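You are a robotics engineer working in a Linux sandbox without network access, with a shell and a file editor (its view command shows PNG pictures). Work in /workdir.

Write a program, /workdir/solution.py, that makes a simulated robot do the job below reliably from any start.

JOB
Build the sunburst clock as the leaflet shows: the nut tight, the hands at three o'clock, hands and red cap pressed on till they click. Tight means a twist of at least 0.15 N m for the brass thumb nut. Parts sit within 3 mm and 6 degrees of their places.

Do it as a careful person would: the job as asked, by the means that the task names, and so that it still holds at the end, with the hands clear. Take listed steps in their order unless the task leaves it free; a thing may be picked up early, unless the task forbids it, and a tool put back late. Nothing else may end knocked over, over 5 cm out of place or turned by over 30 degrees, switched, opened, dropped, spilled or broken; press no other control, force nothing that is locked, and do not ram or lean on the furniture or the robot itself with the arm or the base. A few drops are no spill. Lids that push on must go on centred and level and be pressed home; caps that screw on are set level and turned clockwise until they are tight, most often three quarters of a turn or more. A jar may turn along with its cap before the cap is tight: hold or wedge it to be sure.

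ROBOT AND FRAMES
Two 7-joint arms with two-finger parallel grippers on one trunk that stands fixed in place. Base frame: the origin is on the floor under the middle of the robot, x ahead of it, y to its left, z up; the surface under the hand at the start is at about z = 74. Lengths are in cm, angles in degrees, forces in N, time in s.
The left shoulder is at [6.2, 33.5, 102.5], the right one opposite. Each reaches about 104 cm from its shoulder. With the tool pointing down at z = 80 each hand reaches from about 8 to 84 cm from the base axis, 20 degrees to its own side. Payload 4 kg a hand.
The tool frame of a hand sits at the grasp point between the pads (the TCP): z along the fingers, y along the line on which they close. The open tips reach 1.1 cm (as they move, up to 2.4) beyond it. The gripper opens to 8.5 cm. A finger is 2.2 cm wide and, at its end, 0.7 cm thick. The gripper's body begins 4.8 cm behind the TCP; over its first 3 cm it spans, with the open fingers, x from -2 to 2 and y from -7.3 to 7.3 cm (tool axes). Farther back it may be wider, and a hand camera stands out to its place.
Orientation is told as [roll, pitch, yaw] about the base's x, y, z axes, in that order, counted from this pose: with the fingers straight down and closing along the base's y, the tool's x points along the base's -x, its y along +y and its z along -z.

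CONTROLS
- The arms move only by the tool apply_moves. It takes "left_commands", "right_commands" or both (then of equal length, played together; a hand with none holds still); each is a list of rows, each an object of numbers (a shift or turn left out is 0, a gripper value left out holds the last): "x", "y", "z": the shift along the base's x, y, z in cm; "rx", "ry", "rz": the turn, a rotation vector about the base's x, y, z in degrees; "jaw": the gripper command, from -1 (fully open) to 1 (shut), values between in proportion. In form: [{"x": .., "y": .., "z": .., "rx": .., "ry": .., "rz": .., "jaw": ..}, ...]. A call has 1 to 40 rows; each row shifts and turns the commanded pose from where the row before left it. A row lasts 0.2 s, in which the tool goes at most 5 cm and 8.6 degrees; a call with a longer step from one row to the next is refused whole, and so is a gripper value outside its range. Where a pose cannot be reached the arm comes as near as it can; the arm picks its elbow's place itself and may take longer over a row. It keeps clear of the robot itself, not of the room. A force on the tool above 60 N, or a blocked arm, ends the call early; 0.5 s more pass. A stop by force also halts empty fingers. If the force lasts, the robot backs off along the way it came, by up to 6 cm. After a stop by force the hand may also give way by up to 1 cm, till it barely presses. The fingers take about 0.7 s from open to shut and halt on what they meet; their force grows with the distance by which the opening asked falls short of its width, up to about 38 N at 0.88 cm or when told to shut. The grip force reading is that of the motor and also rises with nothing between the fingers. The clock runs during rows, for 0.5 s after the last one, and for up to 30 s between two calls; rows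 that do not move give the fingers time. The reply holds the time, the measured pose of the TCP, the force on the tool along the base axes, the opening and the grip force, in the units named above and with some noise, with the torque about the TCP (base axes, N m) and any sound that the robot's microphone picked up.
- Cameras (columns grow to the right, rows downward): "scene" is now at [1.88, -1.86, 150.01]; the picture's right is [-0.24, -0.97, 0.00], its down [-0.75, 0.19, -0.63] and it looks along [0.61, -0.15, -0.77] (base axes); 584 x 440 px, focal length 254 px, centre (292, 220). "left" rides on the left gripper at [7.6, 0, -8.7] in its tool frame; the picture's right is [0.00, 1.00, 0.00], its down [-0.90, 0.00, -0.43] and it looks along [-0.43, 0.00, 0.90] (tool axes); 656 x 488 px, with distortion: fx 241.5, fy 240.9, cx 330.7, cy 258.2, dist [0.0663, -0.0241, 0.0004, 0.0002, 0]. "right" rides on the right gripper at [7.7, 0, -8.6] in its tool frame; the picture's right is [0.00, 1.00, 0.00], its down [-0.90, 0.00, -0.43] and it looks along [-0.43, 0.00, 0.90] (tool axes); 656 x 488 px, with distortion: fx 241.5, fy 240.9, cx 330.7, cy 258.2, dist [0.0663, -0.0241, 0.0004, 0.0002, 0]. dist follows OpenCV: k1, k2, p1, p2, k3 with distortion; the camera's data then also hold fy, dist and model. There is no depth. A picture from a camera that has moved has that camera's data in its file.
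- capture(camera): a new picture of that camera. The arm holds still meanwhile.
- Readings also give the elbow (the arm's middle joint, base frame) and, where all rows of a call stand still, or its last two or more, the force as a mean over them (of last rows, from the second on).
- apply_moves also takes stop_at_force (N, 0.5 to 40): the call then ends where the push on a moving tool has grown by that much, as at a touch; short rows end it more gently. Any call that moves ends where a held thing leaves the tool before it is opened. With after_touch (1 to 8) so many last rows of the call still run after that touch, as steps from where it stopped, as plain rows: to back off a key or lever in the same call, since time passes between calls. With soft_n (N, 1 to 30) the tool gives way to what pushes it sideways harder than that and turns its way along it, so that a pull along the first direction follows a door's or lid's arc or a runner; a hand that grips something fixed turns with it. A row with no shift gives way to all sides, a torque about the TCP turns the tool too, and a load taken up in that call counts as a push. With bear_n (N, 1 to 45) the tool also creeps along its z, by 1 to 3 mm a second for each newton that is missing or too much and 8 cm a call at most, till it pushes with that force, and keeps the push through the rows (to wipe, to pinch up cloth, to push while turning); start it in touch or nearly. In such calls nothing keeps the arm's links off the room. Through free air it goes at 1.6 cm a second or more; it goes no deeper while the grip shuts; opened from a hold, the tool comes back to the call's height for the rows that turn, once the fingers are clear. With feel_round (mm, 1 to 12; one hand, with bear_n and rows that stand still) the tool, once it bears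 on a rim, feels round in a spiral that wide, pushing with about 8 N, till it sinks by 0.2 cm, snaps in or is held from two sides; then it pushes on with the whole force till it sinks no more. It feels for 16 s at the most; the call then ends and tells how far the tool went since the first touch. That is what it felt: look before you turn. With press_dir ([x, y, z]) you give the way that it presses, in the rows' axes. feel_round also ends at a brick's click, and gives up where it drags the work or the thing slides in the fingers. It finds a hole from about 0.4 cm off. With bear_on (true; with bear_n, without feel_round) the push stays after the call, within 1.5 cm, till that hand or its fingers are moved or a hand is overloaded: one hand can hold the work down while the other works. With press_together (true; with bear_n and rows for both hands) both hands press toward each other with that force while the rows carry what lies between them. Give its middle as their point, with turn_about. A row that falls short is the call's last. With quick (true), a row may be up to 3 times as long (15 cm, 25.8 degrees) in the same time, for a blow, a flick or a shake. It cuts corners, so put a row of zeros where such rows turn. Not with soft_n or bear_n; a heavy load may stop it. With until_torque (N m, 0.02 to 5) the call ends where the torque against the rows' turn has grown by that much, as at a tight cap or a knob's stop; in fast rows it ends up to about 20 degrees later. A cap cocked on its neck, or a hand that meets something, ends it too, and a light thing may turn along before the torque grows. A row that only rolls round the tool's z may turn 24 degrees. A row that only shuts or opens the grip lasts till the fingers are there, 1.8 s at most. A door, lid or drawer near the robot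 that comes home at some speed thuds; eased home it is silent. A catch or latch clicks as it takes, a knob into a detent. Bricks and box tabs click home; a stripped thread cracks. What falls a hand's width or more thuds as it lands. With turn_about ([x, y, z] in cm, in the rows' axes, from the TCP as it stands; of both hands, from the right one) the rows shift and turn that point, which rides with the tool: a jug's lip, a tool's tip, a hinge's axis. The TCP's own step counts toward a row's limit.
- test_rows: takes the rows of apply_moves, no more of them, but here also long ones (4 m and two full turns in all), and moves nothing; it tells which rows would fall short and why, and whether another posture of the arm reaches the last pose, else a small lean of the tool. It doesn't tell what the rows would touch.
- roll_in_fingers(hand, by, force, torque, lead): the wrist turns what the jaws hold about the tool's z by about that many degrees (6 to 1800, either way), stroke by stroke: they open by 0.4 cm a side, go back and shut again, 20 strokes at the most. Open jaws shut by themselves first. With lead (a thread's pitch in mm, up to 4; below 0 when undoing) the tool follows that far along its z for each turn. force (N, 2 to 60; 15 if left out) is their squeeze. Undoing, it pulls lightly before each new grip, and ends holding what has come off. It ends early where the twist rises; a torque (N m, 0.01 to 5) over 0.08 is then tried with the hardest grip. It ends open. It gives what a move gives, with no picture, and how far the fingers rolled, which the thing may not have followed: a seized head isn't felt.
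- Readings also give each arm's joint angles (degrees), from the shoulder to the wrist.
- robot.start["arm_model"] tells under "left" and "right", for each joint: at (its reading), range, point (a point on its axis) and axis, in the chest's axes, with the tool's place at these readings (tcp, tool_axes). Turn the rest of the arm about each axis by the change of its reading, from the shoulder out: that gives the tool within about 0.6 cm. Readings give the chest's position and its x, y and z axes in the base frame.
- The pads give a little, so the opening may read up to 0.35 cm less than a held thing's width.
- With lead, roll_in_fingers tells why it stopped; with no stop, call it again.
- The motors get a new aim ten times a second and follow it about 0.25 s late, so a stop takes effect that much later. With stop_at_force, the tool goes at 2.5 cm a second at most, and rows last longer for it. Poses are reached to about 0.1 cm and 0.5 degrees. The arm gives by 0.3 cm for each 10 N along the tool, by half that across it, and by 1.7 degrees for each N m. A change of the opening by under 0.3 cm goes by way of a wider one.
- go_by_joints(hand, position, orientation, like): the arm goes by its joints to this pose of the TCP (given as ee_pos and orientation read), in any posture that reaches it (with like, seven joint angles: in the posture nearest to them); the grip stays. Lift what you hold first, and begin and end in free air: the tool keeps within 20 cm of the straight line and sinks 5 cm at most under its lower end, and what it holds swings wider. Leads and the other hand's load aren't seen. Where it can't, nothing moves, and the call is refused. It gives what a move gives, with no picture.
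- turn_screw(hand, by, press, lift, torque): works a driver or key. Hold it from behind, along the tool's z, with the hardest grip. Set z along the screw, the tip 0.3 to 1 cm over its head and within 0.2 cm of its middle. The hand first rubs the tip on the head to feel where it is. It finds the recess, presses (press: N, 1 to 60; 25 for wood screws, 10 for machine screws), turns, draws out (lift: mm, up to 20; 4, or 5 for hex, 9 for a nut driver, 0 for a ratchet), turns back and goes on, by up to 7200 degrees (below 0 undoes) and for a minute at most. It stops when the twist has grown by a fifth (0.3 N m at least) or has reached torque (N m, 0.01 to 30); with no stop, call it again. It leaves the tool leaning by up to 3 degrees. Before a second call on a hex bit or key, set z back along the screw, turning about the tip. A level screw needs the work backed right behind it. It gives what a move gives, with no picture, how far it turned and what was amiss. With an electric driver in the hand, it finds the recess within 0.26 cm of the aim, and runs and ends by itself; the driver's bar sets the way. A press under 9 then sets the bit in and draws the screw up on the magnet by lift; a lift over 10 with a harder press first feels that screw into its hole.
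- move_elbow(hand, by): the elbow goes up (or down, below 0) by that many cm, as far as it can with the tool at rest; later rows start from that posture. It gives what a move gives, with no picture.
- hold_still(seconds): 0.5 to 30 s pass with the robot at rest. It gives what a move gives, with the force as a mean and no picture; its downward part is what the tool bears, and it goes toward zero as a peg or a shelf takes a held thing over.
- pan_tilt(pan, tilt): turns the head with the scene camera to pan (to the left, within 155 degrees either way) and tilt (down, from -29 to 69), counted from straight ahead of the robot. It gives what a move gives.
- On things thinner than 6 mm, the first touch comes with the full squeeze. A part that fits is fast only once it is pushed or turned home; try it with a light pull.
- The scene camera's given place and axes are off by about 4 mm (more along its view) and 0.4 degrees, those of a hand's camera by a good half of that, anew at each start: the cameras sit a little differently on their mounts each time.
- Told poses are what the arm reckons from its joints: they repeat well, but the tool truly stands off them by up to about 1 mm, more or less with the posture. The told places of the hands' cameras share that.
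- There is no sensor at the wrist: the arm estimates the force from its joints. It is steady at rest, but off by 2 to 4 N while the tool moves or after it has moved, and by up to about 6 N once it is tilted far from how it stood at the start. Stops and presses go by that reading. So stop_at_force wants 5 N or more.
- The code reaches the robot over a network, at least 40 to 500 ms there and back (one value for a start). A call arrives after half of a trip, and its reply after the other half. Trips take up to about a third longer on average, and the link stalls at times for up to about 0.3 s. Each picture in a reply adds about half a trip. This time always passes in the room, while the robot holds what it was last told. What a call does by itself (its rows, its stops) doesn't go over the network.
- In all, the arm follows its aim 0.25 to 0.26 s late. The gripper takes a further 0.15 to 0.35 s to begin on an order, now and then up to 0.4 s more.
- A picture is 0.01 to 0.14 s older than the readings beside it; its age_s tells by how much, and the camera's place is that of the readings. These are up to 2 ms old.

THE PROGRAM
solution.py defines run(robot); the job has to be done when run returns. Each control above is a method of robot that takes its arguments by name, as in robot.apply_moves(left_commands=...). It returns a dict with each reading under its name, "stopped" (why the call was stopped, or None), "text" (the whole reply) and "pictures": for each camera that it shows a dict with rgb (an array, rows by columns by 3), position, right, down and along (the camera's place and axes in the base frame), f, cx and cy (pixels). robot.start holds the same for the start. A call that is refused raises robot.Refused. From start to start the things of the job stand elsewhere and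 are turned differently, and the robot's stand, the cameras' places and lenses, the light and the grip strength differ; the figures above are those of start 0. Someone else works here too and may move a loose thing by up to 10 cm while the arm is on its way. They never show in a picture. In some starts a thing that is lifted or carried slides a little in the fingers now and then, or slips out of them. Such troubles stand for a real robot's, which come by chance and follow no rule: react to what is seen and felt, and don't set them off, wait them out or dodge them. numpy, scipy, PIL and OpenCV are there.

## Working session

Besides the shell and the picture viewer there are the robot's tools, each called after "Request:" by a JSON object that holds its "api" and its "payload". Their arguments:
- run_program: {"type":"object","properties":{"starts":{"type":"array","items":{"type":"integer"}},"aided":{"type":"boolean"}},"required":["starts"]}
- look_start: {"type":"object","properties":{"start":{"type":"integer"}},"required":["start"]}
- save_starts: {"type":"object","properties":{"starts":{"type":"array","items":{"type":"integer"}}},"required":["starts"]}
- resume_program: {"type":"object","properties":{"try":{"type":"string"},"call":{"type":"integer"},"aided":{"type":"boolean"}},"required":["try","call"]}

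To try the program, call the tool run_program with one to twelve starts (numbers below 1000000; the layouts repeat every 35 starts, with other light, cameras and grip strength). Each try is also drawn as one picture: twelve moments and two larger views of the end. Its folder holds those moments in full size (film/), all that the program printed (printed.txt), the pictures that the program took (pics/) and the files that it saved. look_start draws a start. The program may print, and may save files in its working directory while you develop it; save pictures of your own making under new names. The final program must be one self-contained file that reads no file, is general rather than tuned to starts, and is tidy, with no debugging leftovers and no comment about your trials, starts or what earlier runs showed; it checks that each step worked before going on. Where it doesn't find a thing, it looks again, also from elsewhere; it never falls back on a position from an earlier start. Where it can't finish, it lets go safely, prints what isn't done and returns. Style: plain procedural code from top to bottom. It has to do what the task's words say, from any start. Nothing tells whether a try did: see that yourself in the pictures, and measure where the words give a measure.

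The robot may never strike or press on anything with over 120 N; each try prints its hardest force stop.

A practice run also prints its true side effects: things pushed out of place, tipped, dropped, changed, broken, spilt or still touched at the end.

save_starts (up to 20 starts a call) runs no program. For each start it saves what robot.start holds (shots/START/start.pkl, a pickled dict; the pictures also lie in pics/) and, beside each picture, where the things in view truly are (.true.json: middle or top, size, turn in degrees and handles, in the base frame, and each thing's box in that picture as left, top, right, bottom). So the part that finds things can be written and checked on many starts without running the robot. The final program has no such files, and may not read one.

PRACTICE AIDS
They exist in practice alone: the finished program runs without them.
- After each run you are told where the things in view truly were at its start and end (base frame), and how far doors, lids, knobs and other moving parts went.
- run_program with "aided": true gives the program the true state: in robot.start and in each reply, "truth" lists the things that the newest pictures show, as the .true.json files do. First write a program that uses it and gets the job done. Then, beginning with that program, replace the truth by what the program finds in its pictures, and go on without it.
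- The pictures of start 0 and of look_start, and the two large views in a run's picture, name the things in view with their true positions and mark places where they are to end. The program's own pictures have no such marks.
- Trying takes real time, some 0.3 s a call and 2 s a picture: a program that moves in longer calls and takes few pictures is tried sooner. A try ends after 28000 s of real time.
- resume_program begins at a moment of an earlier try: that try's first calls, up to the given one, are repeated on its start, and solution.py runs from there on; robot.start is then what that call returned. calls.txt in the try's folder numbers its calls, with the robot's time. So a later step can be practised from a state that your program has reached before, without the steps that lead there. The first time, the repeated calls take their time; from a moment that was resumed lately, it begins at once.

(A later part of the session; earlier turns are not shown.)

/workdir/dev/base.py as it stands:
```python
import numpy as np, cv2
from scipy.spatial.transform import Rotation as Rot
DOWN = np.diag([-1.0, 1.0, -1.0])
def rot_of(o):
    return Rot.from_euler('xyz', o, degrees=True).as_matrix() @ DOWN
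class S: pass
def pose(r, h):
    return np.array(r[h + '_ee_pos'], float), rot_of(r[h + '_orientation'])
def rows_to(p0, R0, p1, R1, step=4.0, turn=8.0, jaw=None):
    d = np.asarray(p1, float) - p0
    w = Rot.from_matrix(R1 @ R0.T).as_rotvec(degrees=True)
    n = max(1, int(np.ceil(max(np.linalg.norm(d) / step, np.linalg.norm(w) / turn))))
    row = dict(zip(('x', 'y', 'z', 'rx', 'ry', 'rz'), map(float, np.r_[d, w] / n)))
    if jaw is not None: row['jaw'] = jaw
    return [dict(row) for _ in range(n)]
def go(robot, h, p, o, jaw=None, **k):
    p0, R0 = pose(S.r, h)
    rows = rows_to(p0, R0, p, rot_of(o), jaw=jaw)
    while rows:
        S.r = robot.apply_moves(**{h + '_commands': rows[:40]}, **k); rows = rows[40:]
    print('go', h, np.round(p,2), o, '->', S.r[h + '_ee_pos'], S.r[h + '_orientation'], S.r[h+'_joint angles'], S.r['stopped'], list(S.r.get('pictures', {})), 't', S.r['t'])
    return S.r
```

View /workdir/dev/a.png

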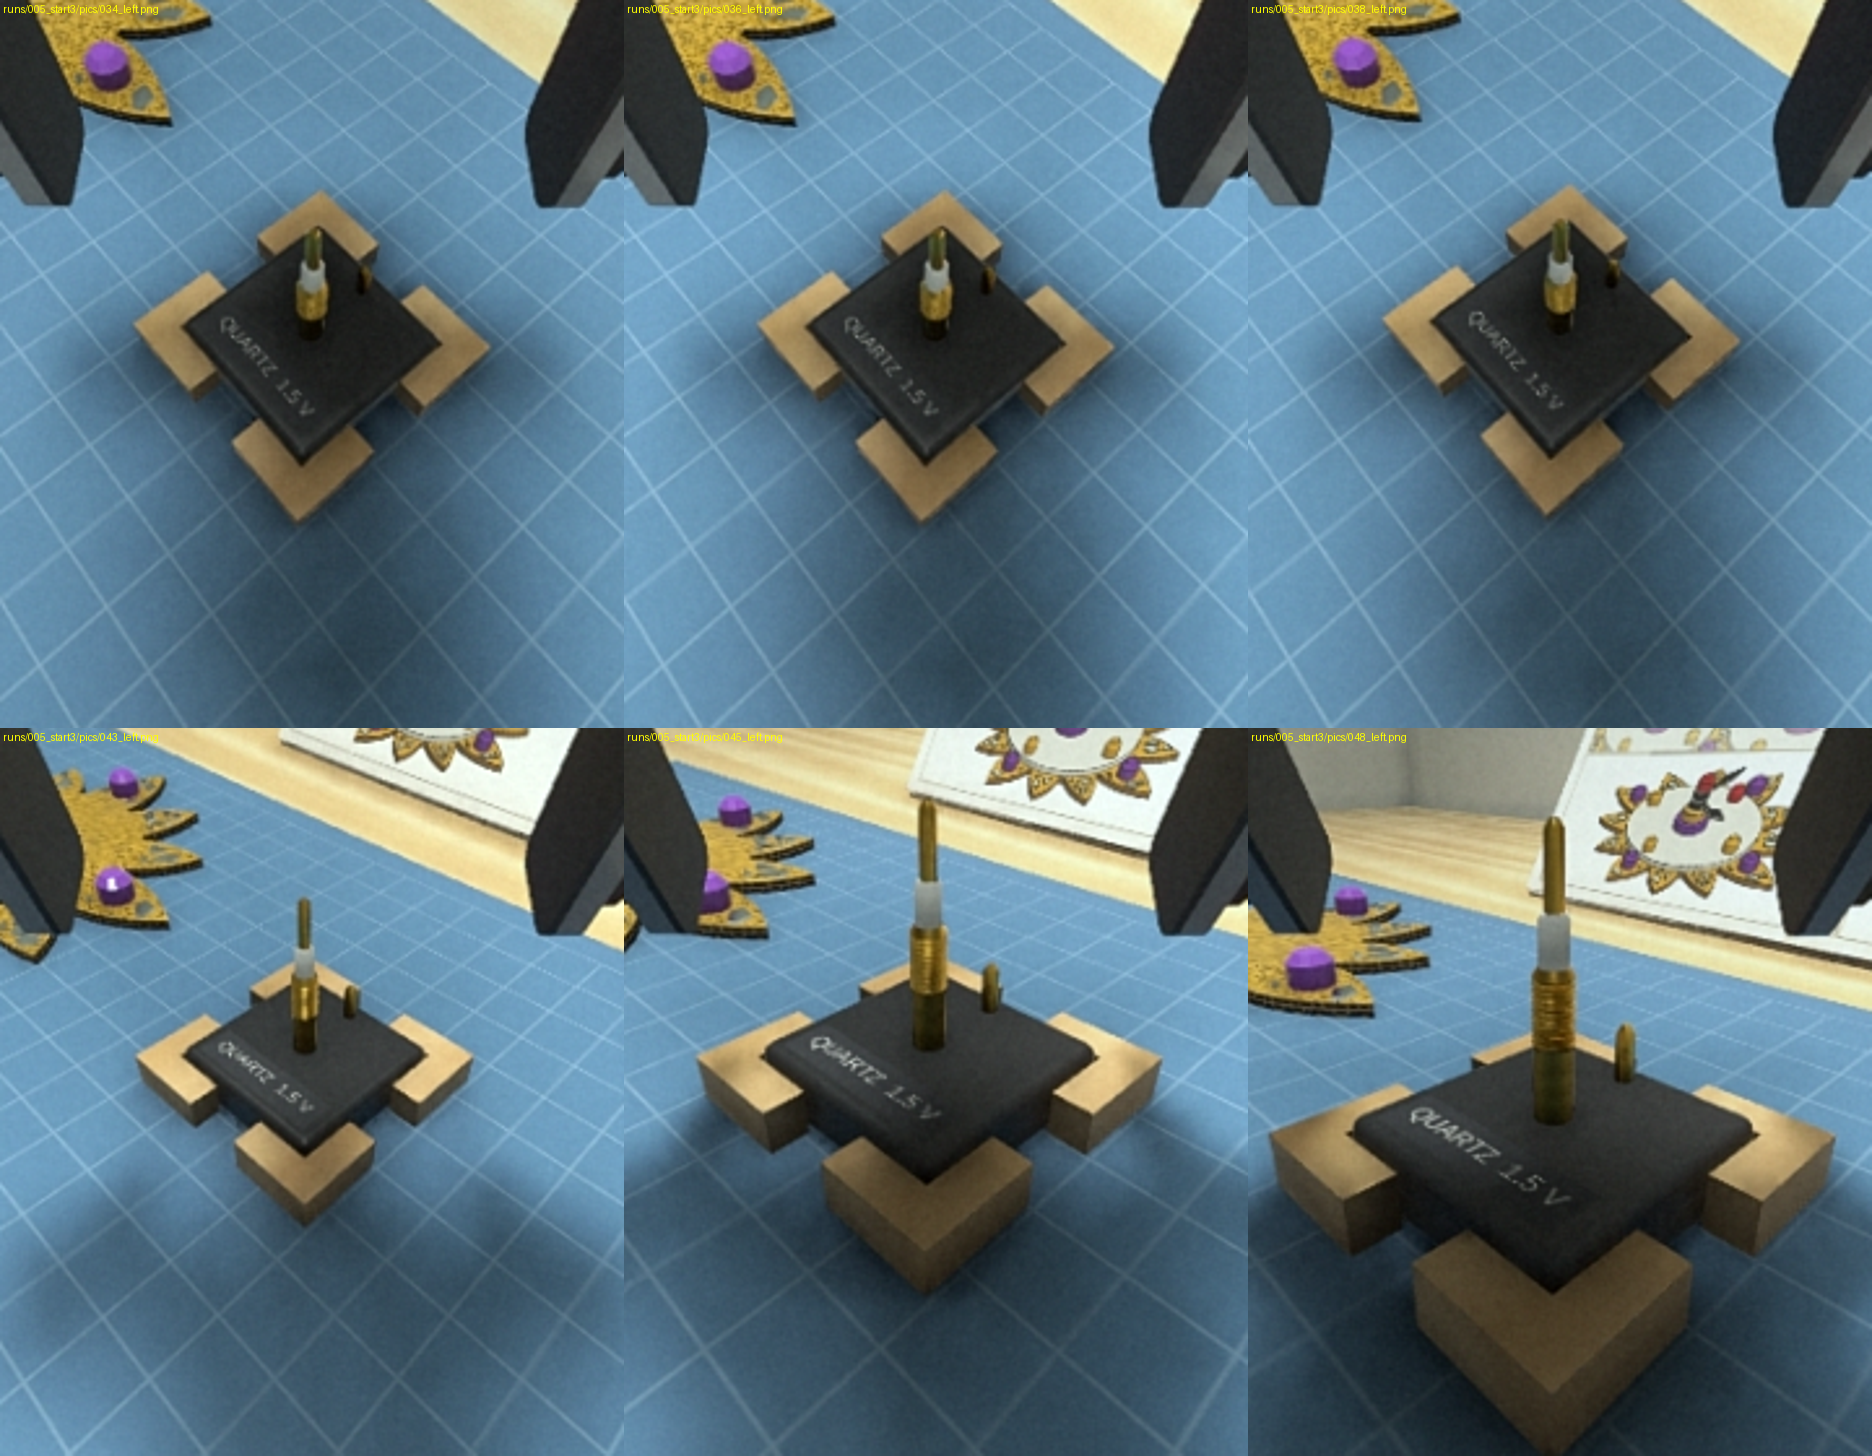

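View /workdir/dev/b.png

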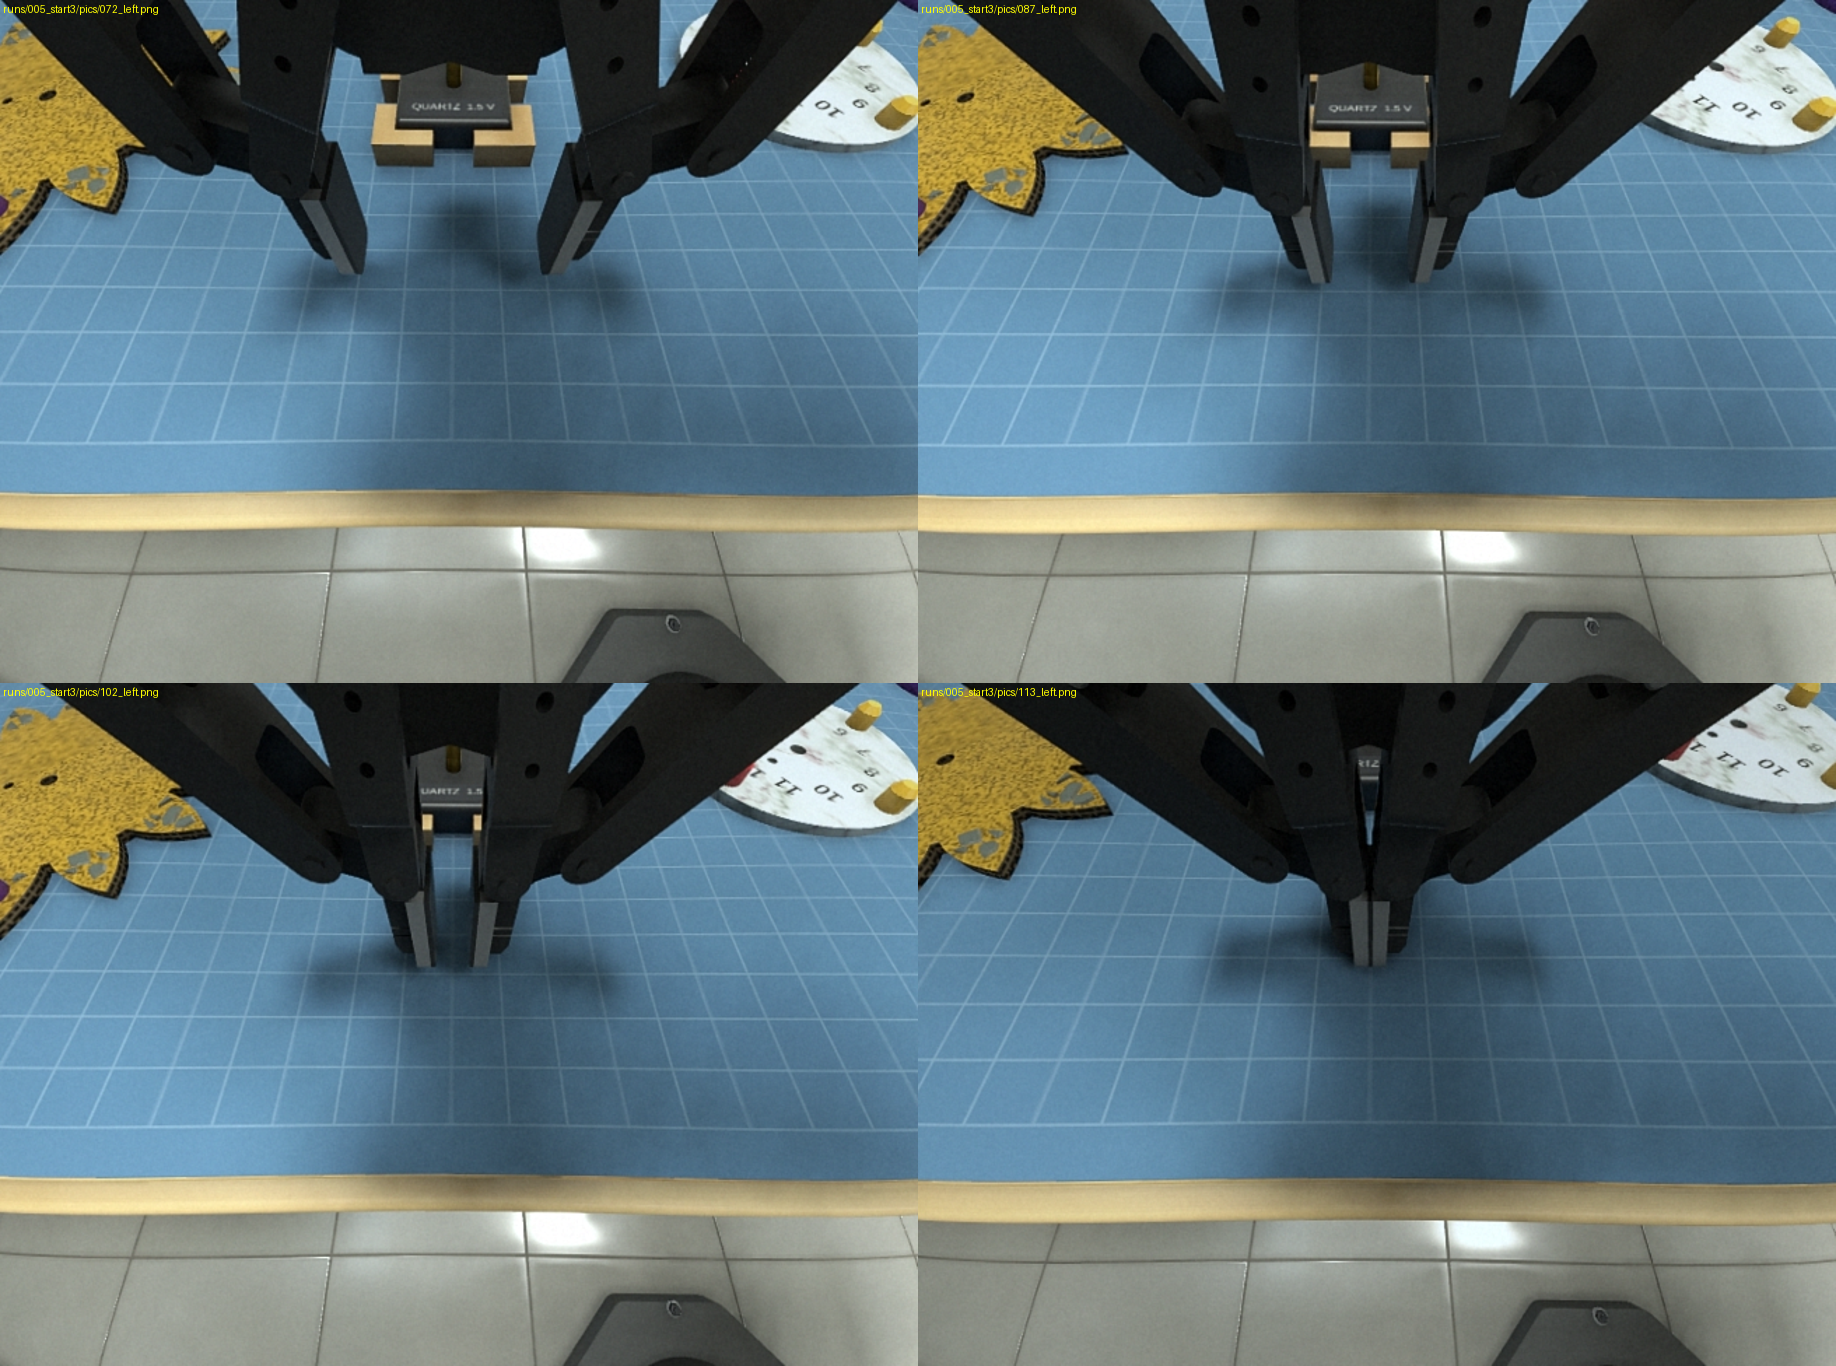

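```bash
cd /workdir; cat > dev/cam.py <<'E'
import numpy as np, cv2, json
from scipy.spatial.transform import Rotation as Rot
from scipy.optimize import least_squares
from scipy import ndimage as ndi
def load(path):
    d=json.load(open(path.replace('.png','.json'))); d['rgb']=cv2.imread(path)[:,:,::-1].copy(); return d
def mkcam(p):
    R=np.array([p['right'],p['down'],p['along']],float); u,_,v=np.linalg.svd(R)
    return dict(C=np.array(p['position'],float),R=u@v,f=np.array([p['f'],p.get('fy',p['f'])]),c=np.array([p['cx'],p['cy']]),k=np.array(p.get('dist',np.zeros(5)),float),rgb=p['rgb'])
def distort(k,x,y):
    r2=x*x+y*y; g=1+r2*(k[0]+r2*(k[1]+r2*k[4]))
    return x*g+2*k[2]*x*y+k[3]*(r2+2*x*x), y*g+k[2]*(r2+2*y*y)+2*k[3]*x*y
def project(c,X):
    q=(np.asarray(X,float)-c['C'])@c['R'].T
    z=np.maximum(q[...,2],1e-3); x=q[...,0]/z; y=q[...,1]/z
    bad=x*x+y*y>3.0
    u=np.stack(distort(c['k'],np.clip(x,-2,2),np.clip(y,-2,2)),-1)*c['f']+c['c']
    return np.where(bad[...,None],-1e4,u)
def rays(c,uv):
    t=(np.asarray(uv,float)-c['c'])/c['f']; x,y=t[...,0].copy(),t[...,1].copy()
    for _ in range(8):
        a,b=distort(c['k'],x,y); x+=t[...,0]-a; y+=t[...,1]-b
    return np.stack([x,y,np.ones_like(x)],-1)@c['R']
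def onplane(c,uv,z):
    d=rays(c,uv); return c['C']+d*((z-c['C'][2])/d[...,2])[...,None]
def sample(img,uv):
    s=uv.shape[:-1]; m=uv.reshape(-1,s[-1],2).astype(np.float32)
    o=cv2.remap(img,m[...,0],m[...,1],cv2.INTER_CUBIC,borderMode=cv2.BORDER_CONSTANT)
    return o.reshape(s+img.shape[2:])
def moved(c,v):
    d=dict(c); d['C']=c['C']+np.asarray(v[:3])@c['R']; d['R']=Rot.from_rotvec(v[3:6]).as_matrix()@c['R']; return d
def topview(c,cen,z,half,res,yaw=0):
    t=np.arange(-half,half+res/2,res); a,b=np.meshgrid(t,-t)
    ca,sa=np.cos(np.radians(yaw)),np.sin(np.radians(yaw))
    X=np.stack([cen[0]+ca*a-sa*b,cen[1]+sa*a+ca*b,np.full_like(a,z)],-1)
    return sample(c['rgb'],project(c,X))
E
cat > dev/t1.py <<'E'
import sys; sys.path.insert(0,'dev')
from cam import *
c=mkcam(load('runs/005_start3/pics/002_left.png'))
im=topview(c,[60.5,40],74.8,25,0.04,-90)
for i in range(0,1251,50): 
    im[i,::10]=(255,0,0); im[::10,i]=(255,0,0)
cv2.imwrite('dev/a.png',im[:,:,::-1])
E
python3 dev/t1.py
```

```text
(no output)
```

View /workdir/dev/a.png

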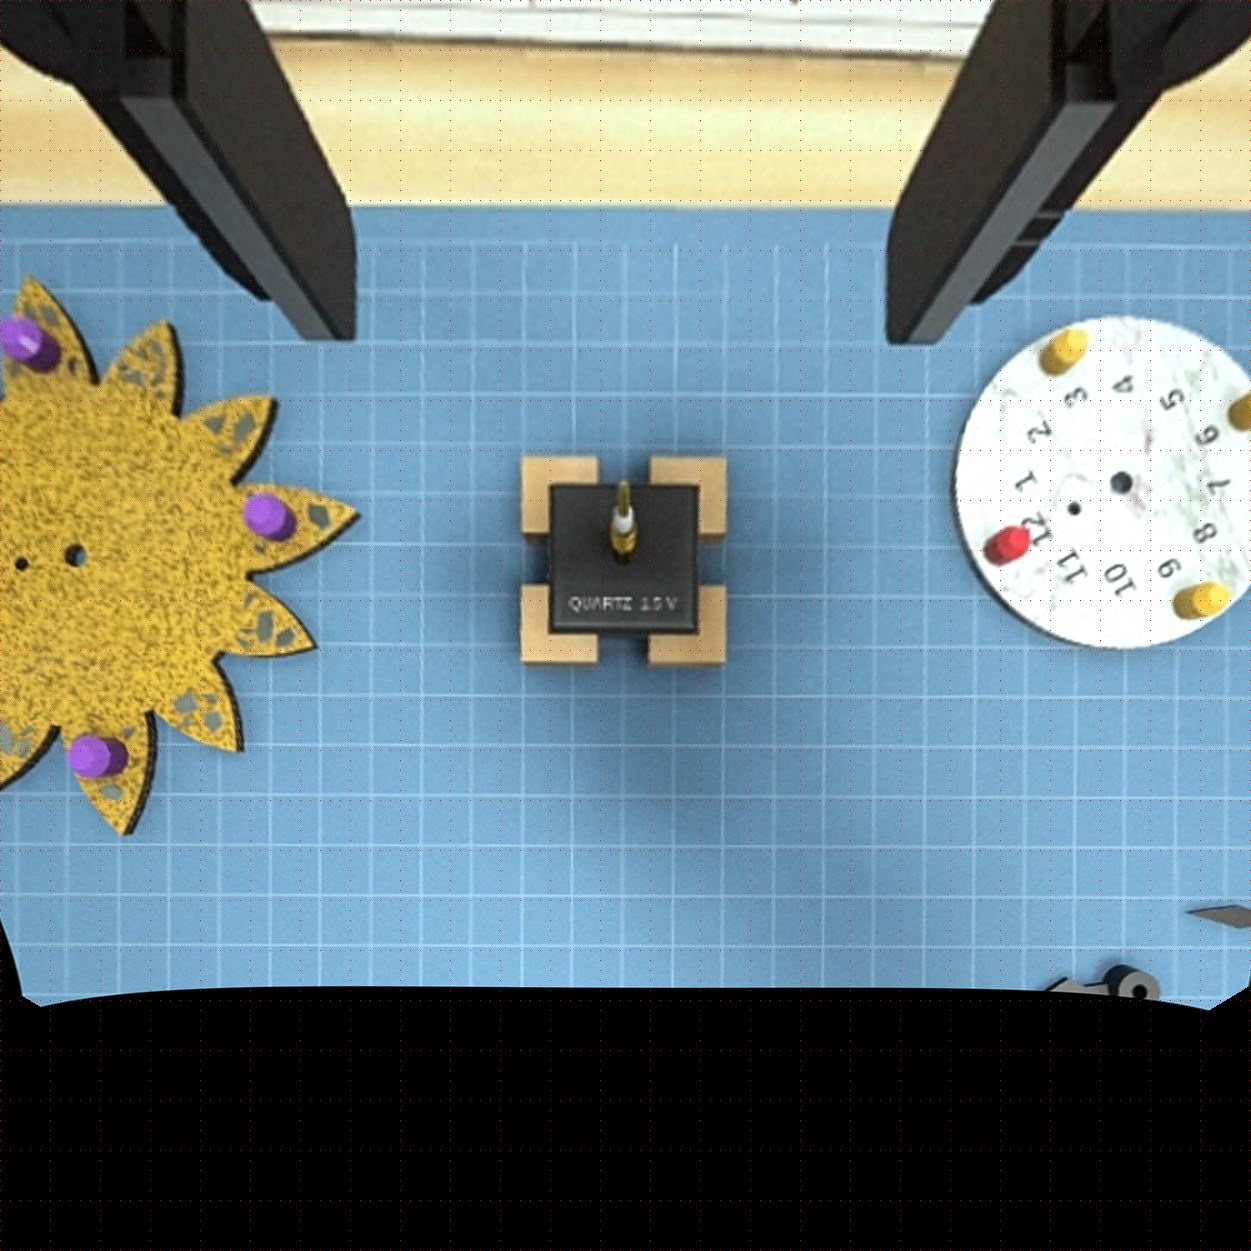

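```bash
cd /workdir; cat >> dev/cam.py <<'E'
def board_to_base(B,xy,z=74.8):
    xy=np.asarray(xy,float); ca,sa=np.cos(B[2]),np.sin(B[2])
    return np.stack([B[0]+ca*xy[...,0]-sa*xy[...,1],B[1]+sa*xy[...,0]+ca*xy[...,1],np.full(xy.shape[:-1],z)],-1)
def grid_marks(c,B,reach):
    """points measured on the grid lines: pixel, model point, model normal"""
    gx,gy=np.meshgrid(np.arange(-40,41,2.),np.arange(-14,15,2.))
    a=np.c_[gx.ravel(),gy.ravel(),np.ones(gx.size),np.zeros(gx.size)]
    gx,gy=np.meshgrid(np.arange(-39,40,2.),np.arange(-15,16,2.))
    b=np.c_[gx.ravel(),gy.ravel(),np.zeros(gx.size),np.ones(gx.size)]
    m=np.r_[a,b]; P=board_to_base(B,m[:,:2]); N=board_to_base(B,m[:,:2]+m[:,2:])-P
    u=project(c,P); h,w=c['rgb'].shape[:2]
    scale=np.linalg.norm(project(c,P+0.1*N)-u,axis=1)*10
    ok=(u>8).all(1)&(u[:,0]<w-8)&(u[:,1]<h-8)&(scale>5)
    P,N,scale=P[ok],N[ok],scale[ok]; T=np.c_[-N[:,1],N[:,0],N[:,2]]
    s=np.arange(-0.9,0.901,0.03); t=np.linspace(-0.7,0.7,9)
    X=P[:,None,None]+N[:,None,None]*s[None,:,None,None]+T[:,None,None]*t[None,None,:,None]
    px=sample(c['rgb'].astype(np.float32),project(c,X))
    prof=np.log(np.maximum(px[...,:2].sum(-1),5)).mean(2)
    blue=((px[...,2]-px[...,0])>0.12*px[...,2]+3).mean(2)
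    r=ndi.gaussian_filter1d(prof,1.5,axis=1)-ndi.gaussian_filter1d(prof,6,axis=1,mode='nearest')
    r2=np.where((np.abs(s)<=reach)&(ndi.minimum_filter1d(blue,15,axis=1)>0.8),r,-1)
    i=np.clip(r2.argmax(1),1,len(s)-2); k=np.arange(len(i))
    l,mid,rr=r[k,i-1],r[k,i],r[k,i+1]
    ok=(r2[k,i]>0.015)&(mid>=l)&(mid>=rr)
    off=s[i]+0.03*0.5*(l-rr)/np.minimum(l-2*mid+rr,-1e-9)
    return project(c,(P+N*off[:,None])[ok]),P[ok],N[ok],scale[ok]
def grid_fit(c,B):
    for reach in (0.7,0.25,0.15):
        u,P,N,sc=grid_marks(c,B,reach)
        f=lambda v:((onplane(moved(c,v),u,74.8)-P)*N).sum(1)*sc
        o=least_squares(f,np.zeros(6),loss='cauchy',f_scale=reach*2,x_scale=[1,1,1,.05,.05,.05])
        c=moved(c,o.x)
    return c,len(u),np.median(np.abs(o.fun)),(u,P,N,sc)
E
cat > dev/t2.py <<'E'
import sys,pickle,time; sys.path.insert(0,'dev')
from cam import *
from base import rot_of
np.set_printoptions(precision=3,suppress=True,linewidth=200)
L=pickle.load(open('runs/005_start3/log.pkl','rb'))
B=[60.5,40,-np.pi/2]; out=[]
for i,l in enumerate(L):
    c=mkcam(l['pic']); t=time.time()
    d,n,e,m=grid_fit(c,B); R=rot_of(l['o'])
    print(i,l['tag'],l['p'],l['o'],n,round(e,3),'dC tool',(d['C']-c['C'])@R,'drot tool',Rot.from_matrix(d['R'].T@c['R']).as_rotvec(degrees=True)@R,'told',(c['C']-l['p'])@R,round(time.time()-t,2))
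    out.append((d,m))
# intrinsics
sel=[0,1,2,3,15,16,17,18,19,20,21]
def f(x):
    r=[]
    for j,i in enumerate(sel):
        d,(u,P,N,sc)=out[i]; e=moved(d,x[6+6*j:12+6*j]); e['f']=d['f']+x[0:2]; e['c']=d['c']+x[2:4]; e['k']=d['k']+np.r_[x[4:6],0,0,0]
        r.append(((onplane(e,u,74.8)-P)*N).sum(1)*sc)
    return np.concatenate(r)
o=least_squares(f,np.zeros(6+6*len(sel)),loss='cauchy',f_scale=0.3,x_scale='jac')
print(o.x[:6],np.median(np.abs(o.fun)),np.median(np.abs(f(o.x*0))))
E
python3 dev/t2.py
```

```text
Traceback (most recent call last):
  File "/workdir/dev/t2.py", line 9, in <module>
    d,n,e,m=grid_fit(c,B); R=rot_of(l['o'])
            ~~~~~~~~^^^^^
  File "/workdir/dev/cam.py", line 65, in grid_fit
    u,P,N,sc=grid_marks(c,B,reach)
             ~~~~~~~~~~^^^^^^^^^^^
  File "/workdir/dev/cam.py", line 53, in grid_marks
    px=sample(c['rgb'].astype(np.float32),project(c,X))
  File "/workdir/dev/cam.py", line 28, in sample
    o=cv2.remap(img,m[...,0],m[...,1],cv2.INTER_CUBIC,borderMode=cv2.BORDER_CONSTANT)
cv2.error: OpenCV(4.12.0) /io/opencv/modules/imgproc/src/imgwarp.cpp:1713: error: (-215:Assertion failed) dst.cols < SHRT_MAX && dst.rows < SHRT_MAX && src.cols < SHRT_MAX && src.rows < SHRT_MAX in function 'remap'
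```

```bash
cd /workdir; sed -i 's/m=uv.reshape(-1,s\[-1\],2)/m=uv.reshape(s[0],-1,2)/' dev/cam.py; python3 dev/t2.py
```

```text
0 top [62.55, 40.04, 90.01] [0.1, 0.2, 0.0] 625 0.205 dC tool [ 0.167 -0.07   0.139] drot tool [ 0.086  0.044 -0.22 ] told [ 7.69  -0.005 -8.703] 0.4
1 top [62.45, 39.94, 84.5] [0.0, 0.0, 0.0] 426 0.21 dC tool [ 0.128 -0.065  0.161] drot tool [ 0.094  0.082 -0.2  ] told [ 7.6   0.03 -8.76] 0.23
2 top [62.53, 40.01, 89.98] [0.1, -0.3, 44.7] 594 0.115 dC tool [ 0.082 -0.026  0.093] drot tool [ 0.168  0.107 -0.209] told [ 7.563  0.06  -8.76 ] 0.28
3 top [62.42, 40.04, 84.46] [-0.4, 0.1, 45.2] 469 0.128 dC tool [ 0.089 -0.058  0.111] drot tool [ 0.144  0.159 -0.21 ] told [ 7.588  0.029 -8.807] 0.25
4 top [62.35, 40.11, 84.93] [-0.3, -0.1, 48.7] 482 0.115 dC tool [ 0.076 -0.026  0.091] drot tool [ 0.132  0.137 -0.209] told [ 7.576  0.02  -8.823] 0.26
5 top [62.36, 40.09, 84.96] [-0.4, 0.0, 48.7] 484 0.123 dC tool [ 0.079 -0.029  0.091] drot tool [ 0.135  0.134 -0.212] told [ 7.583  0.025 -8.78 ] 0.27
6 top [62.36, 40.09, 84.96] [-0.4, 0.0, 48.7] 483 0.118 dC tool [ 0.079 -0.028  0.089] drot tool [ 0.136  0.133 -0.214] told [ 7.583  0.025 -8.78 ] 0.26
7 top [62.36, 40.09, 84.96] [-0.4, 0.0, 48.7] 482 0.113 dC tool [ 0.075 -0.028  0.088] drot tool [ 0.132  0.14  -0.214] told [ 7.583  0.025 -8.78 ] 0.26
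8 top [62.36, 40.09, 84.96] [-0.4, 0.0, 48.7] 483 0.122 dC tool [ 0.078 -0.028  0.088] drot tool [ 0.136  0.138 -0.213] told [ 7.583  0.025 -8.78 ] 0.24
9 top [62.36, 40.09, 84.96] [-0.4, 0.0, 48.7] 483 0.112 dC tool [ 0.075 -0.027  0.087] drot tool [ 0.135  0.142 -0.213] told [ 7.583  0.025 -8.78 ] 0.24
10 top [62.36, 40.09, 84.96] [-0.4, 0.0, 48.7] 482 0.121 dC tool [ 0.077 -0.03   0.087] drot tool [ 0.134  0.139 -0.213] told [ 7.583  0.025 -8.78 ] 0.24
11 top [62.36, 40.09, 84.96] [-0.4, 0.0, 48.7] 483 0.118 dC tool [ 0.078 -0.029  0.088] drot tool [ 0.132  0.136 -0.212] told [ 7.583  0.025 -8.78 ] 0.26
12 side [62.36, 40.09, 84.96] [-0.4, 0.0, 48.7] 484 0.117 dC tool [ 0.076 -0.028  0.088] drot tool [ 0.132  0.137 -0.212] told [ 7.583  0.025 -8.78 ] 0.26
13 side [62.36, 40.09, 84.96] [-0.4, 0.0, 48.7] 481 0.118 dC tool [ 0.079 -0.03   0.087] drot tool [ 0.131  0.133 -0.211] told [ 7.583  0.025 -8.78 ] 0.25
14 side [62.24, 39.9, 84.89] [0.1, -0.2, 48.7] 478 0.119 dC tool [ 0.089 -0.069  0.119] drot tool [ 0.143  0.146 -0.217] told [ 7.513  0.057 -8.776] 0.24
15 side [59.68, 37.18, 85.06] [-0.1, -20.3, 44.7] 469 0.097 dC tool [ 0.125 -0.051  0.128] drot tool [ 0.089  0.069 -0.193] told [ 7.613 -0.04  -8.808] 0.19
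16 side [61.78, 39.22, 81.03] [0.3, -29.8, 45.1] 327 0.109 dC tool [ 0.131 -0.087  0.126] drot tool [ 0.092  0.064 -0.208] told [ 7.545  0.043 -8.723] 0.16
17 side [63.23, 40.69, 81.03] [-0.2, -40.1, 44.9] 244 0.129 dC tool [ 0.136 -0.096  0.168] drot tool [ 0.022  0.013 -0.184] told [ 7.545  0.077 -8.759] 0.14
18 side [58.49, 40.1, 85.04] [0.2, -20.4, -0.1] 390 0.22 dC tool [ 0.15  -0.093  0.149] drot tool [ 0.034  0.055 -0.198] told [ 7.556  0.023 -8.774] 0.21
19 side [61.47, 39.96, 80.98] [-0.2, -29.7, 0.3] 232 0.225 dC tool [ 0.131 -0.06   0.154] drot tool [ 0.023  0.095 -0.181] told [ 7.536  0.026 -8.788] 0.15
20 side [63.55, 39.98, 81.03] [0.3, -40.1, -0.3] 182 0.27 dC tool [ 0.164 -0.081  0.169] drot tool [-0.047  0.023 -0.151] told [ 7.559  0.036 -8.784] 0.15
21 jaw [52.04, 40.04, 78.51] [-0.1, 0.2, 0.0] 266 0.191 dC tool [ 0.17  -0.082  0.178] drot tool [ 0.108  0.062 -0.212] told [ 7.571  0.025 -8.784] 0.19
22 touch [52.02, 40.03, 75.88] [0.0, 0.2, 0.1] 185 0.163 dC tool [ 0.182 -0.071  0.187] drot tool [ 0.102  0.023 -0.213] told [ 7.551  0.033 -8.774] 0.14
23 jaw [51.95, 39.99, 78.47] [0.0, 0.2, 0.1] 233 0.172 dC tool [ 0.191 -0.081  0.184] drot tool [ 0.089  0.033 -0.216] told [ 7.541  0.043 -8.764] 0.21
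24 touch [52.01, 40.02, 76.57] [0.0, 0.2, 0.1] 180 0.156 dC tool [ 0.161 -0.076  0.202] drot tool [ 0.083  0.014 -0.21 ] told [ 7.591  0.023 -8.794] 0.15
25 jaw [52.01, 39.99, 78.49] [0.0, 0.0, 0.1] 228 0.187 dC tool [ 0.149 -0.086  0.188] drot tool [ 0.098  0.085 -0.216] told [ 7.6    0.033 -8.78 ] 0.18
26 touch [52.0, 40.03, 77.0] [0.0, 0.0, 0.1] 189 0.221 dC tool [ 0.167 -0.07   0.183] drot tool [ 0.102  0.044 -0.201] told [ 7.56   0.003 -8.78 ] 0.15
27 jaw [52.04, 39.96, 78.48] [0.0, 0.0, 0.1] 227 0.184 dC tool [ 0.175 -0.07   0.185] drot tool [ 0.098  0.083 -0.208] told [ 7.57   0.003 -8.77 ] 0.18
28 touch [52.02, 39.94, 77.14] [0.0, 0.0, 0.1] 198 0.196 dC tool [ 0.157 -0.087  0.183] drot tool [ 0.071  0.042 -0.213] told [ 7.6    0.043 -8.78 ] 0.16
29 jaw [51.97, 39.99, 78.53] [0.0, 0.0, -0.4] 233 0.185 dC tool [ 0.171 -0.089  0.174] drot tool [ 0.09   0.085 -0.229] told [ 7.57   0.037 -8.77 ] 0.19
30 touch [51.97, 40.0, 77.19] [0.0, 0.0, -0.4] 195 0.181 dC tool [ 0.172 -0.116  0.195] drot tool [ 0.064  0.054 -0.232] told [ 7.561  0.067 -8.79 ] 0.16
31 jaw [52.01, 39.97, 78.5] [0.0, 0.1, 0.1] 232 0.192 dC tool [ 0.191 -0.07   0.194] drot tool [ 0.107  0.079 -0.219] told [ 7.575  0.013 -8.777] 0.18
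32 touch [51.98, 40.03, 77.23] [0.0, 0.1, 0.1] 191 0.189 dC tool [ 0.192 -0.072  0.165] drot tool [ 0.08   0.031 -0.216] told [ 7.565  0.003 -8.737] 0.15
33 jaw [52.0, 39.98, 78.46] [0.3, -0.3, 0.1] 235 0.196 dC tool [ 0.143 -0.082  0.173] drot tool [ 0.085  0.075 -0.237] told [ 7.584  0.009 -8.78 ] 0.19
34 touch [52.05, 39.99, 77.19] [0.3, -0.3, 0.1] 195 0.173 dC tool [ 0.182 -0.089  0.203] drot tool [ 0.082  0.054 -0.213] told [ 7.564  0.029 -8.79 ] 0.15
[ 0.629 -0.093  0.205 -0.158 -0.001  0.   ] 0.1284159893761379 0.1538149701250231
```

```bash
cd /workdir; cat >> dev/cam.py <<'E'
def sideview(c,cen,z0,z1,half,res):
    d=np.array(cen[:2])-c['C'][:2]; d/=np.linalg.norm(d); r=np.array([d[1],-d[0]])
    a,z=np.meshgrid(np.arange(-half,half+res/2,res),np.arange(z1,z0-res/2,-res))
    return sample(c['rgb'],project(c,np.stack([cen[0]+r[0]*a,cen[1]+r[1]*a,z],-1)))
def ruled(im,res,x0,y0,step=0.5):
    im=im.copy()
    for v in np.arange(np.ceil(x0/step)*step,x0+im.shape[1]*res,step):
        i=min(int(round((v-x0)/res)),im.shape[1]-1); im[::6,i]=(255,0,0); cv2.putText(im,f'{v:.1f}',(i,12),0,0.35,(255,255,0))
    for v in np.arange(np.floor(y0/step)*step,y0-im.shape[0]*res,-step):
        i=min(int(round((y0-v)/res)),im.shape[0]-1); im[i,::6]=(255,0,0); cv2.putText(im,f'{v:.1f}',(0,i),0,0.35,(255,255,0))
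    return im
E
cat > dev/t3.py <<'E'
import sys,pickle,time; sys.path.insert(0,'dev')
from cam import *
L=pickle.load(open('runs/005_start3/log.pkl','rb'))
B=[60.5,40,-np.pi/2]; ims=[]
for i in (17,20,16):
    d=grid_fit(mkcam(L[i]['pic']),B)[0]
    print(d['C'])
    ims.append(ruled(sideview(d,[62.5,40],75,82.5,2,0.006),0.006,-2,82.5))
cv2.imwrite('dev/a.png',np.hstack(ims)[:,:,::-1])
ims=[]
P='runs/004_start3/pics/'
for f,cen,z,yaw in (('029',[62.8,61.2],75.3,9),('036',[65.8,20.7],75.3,29)):
    d=grid_fit(mkcam(load(P+f+'_left.png')),B)[0]
    ims.append(ruled(topview(d,cen,z,3,0.006,yaw),0.006,-3,3))
cv2.imwrite('dev/b.png',np.hstack(ims)[:,:,::-1])
E
python3 dev/t3.py
```

```text
[55.14088252 32.64465236 82.65400454]
[52.09303123 39.9497679  82.64452683]
[54.12513156 31.41274912 84.67527876]
```

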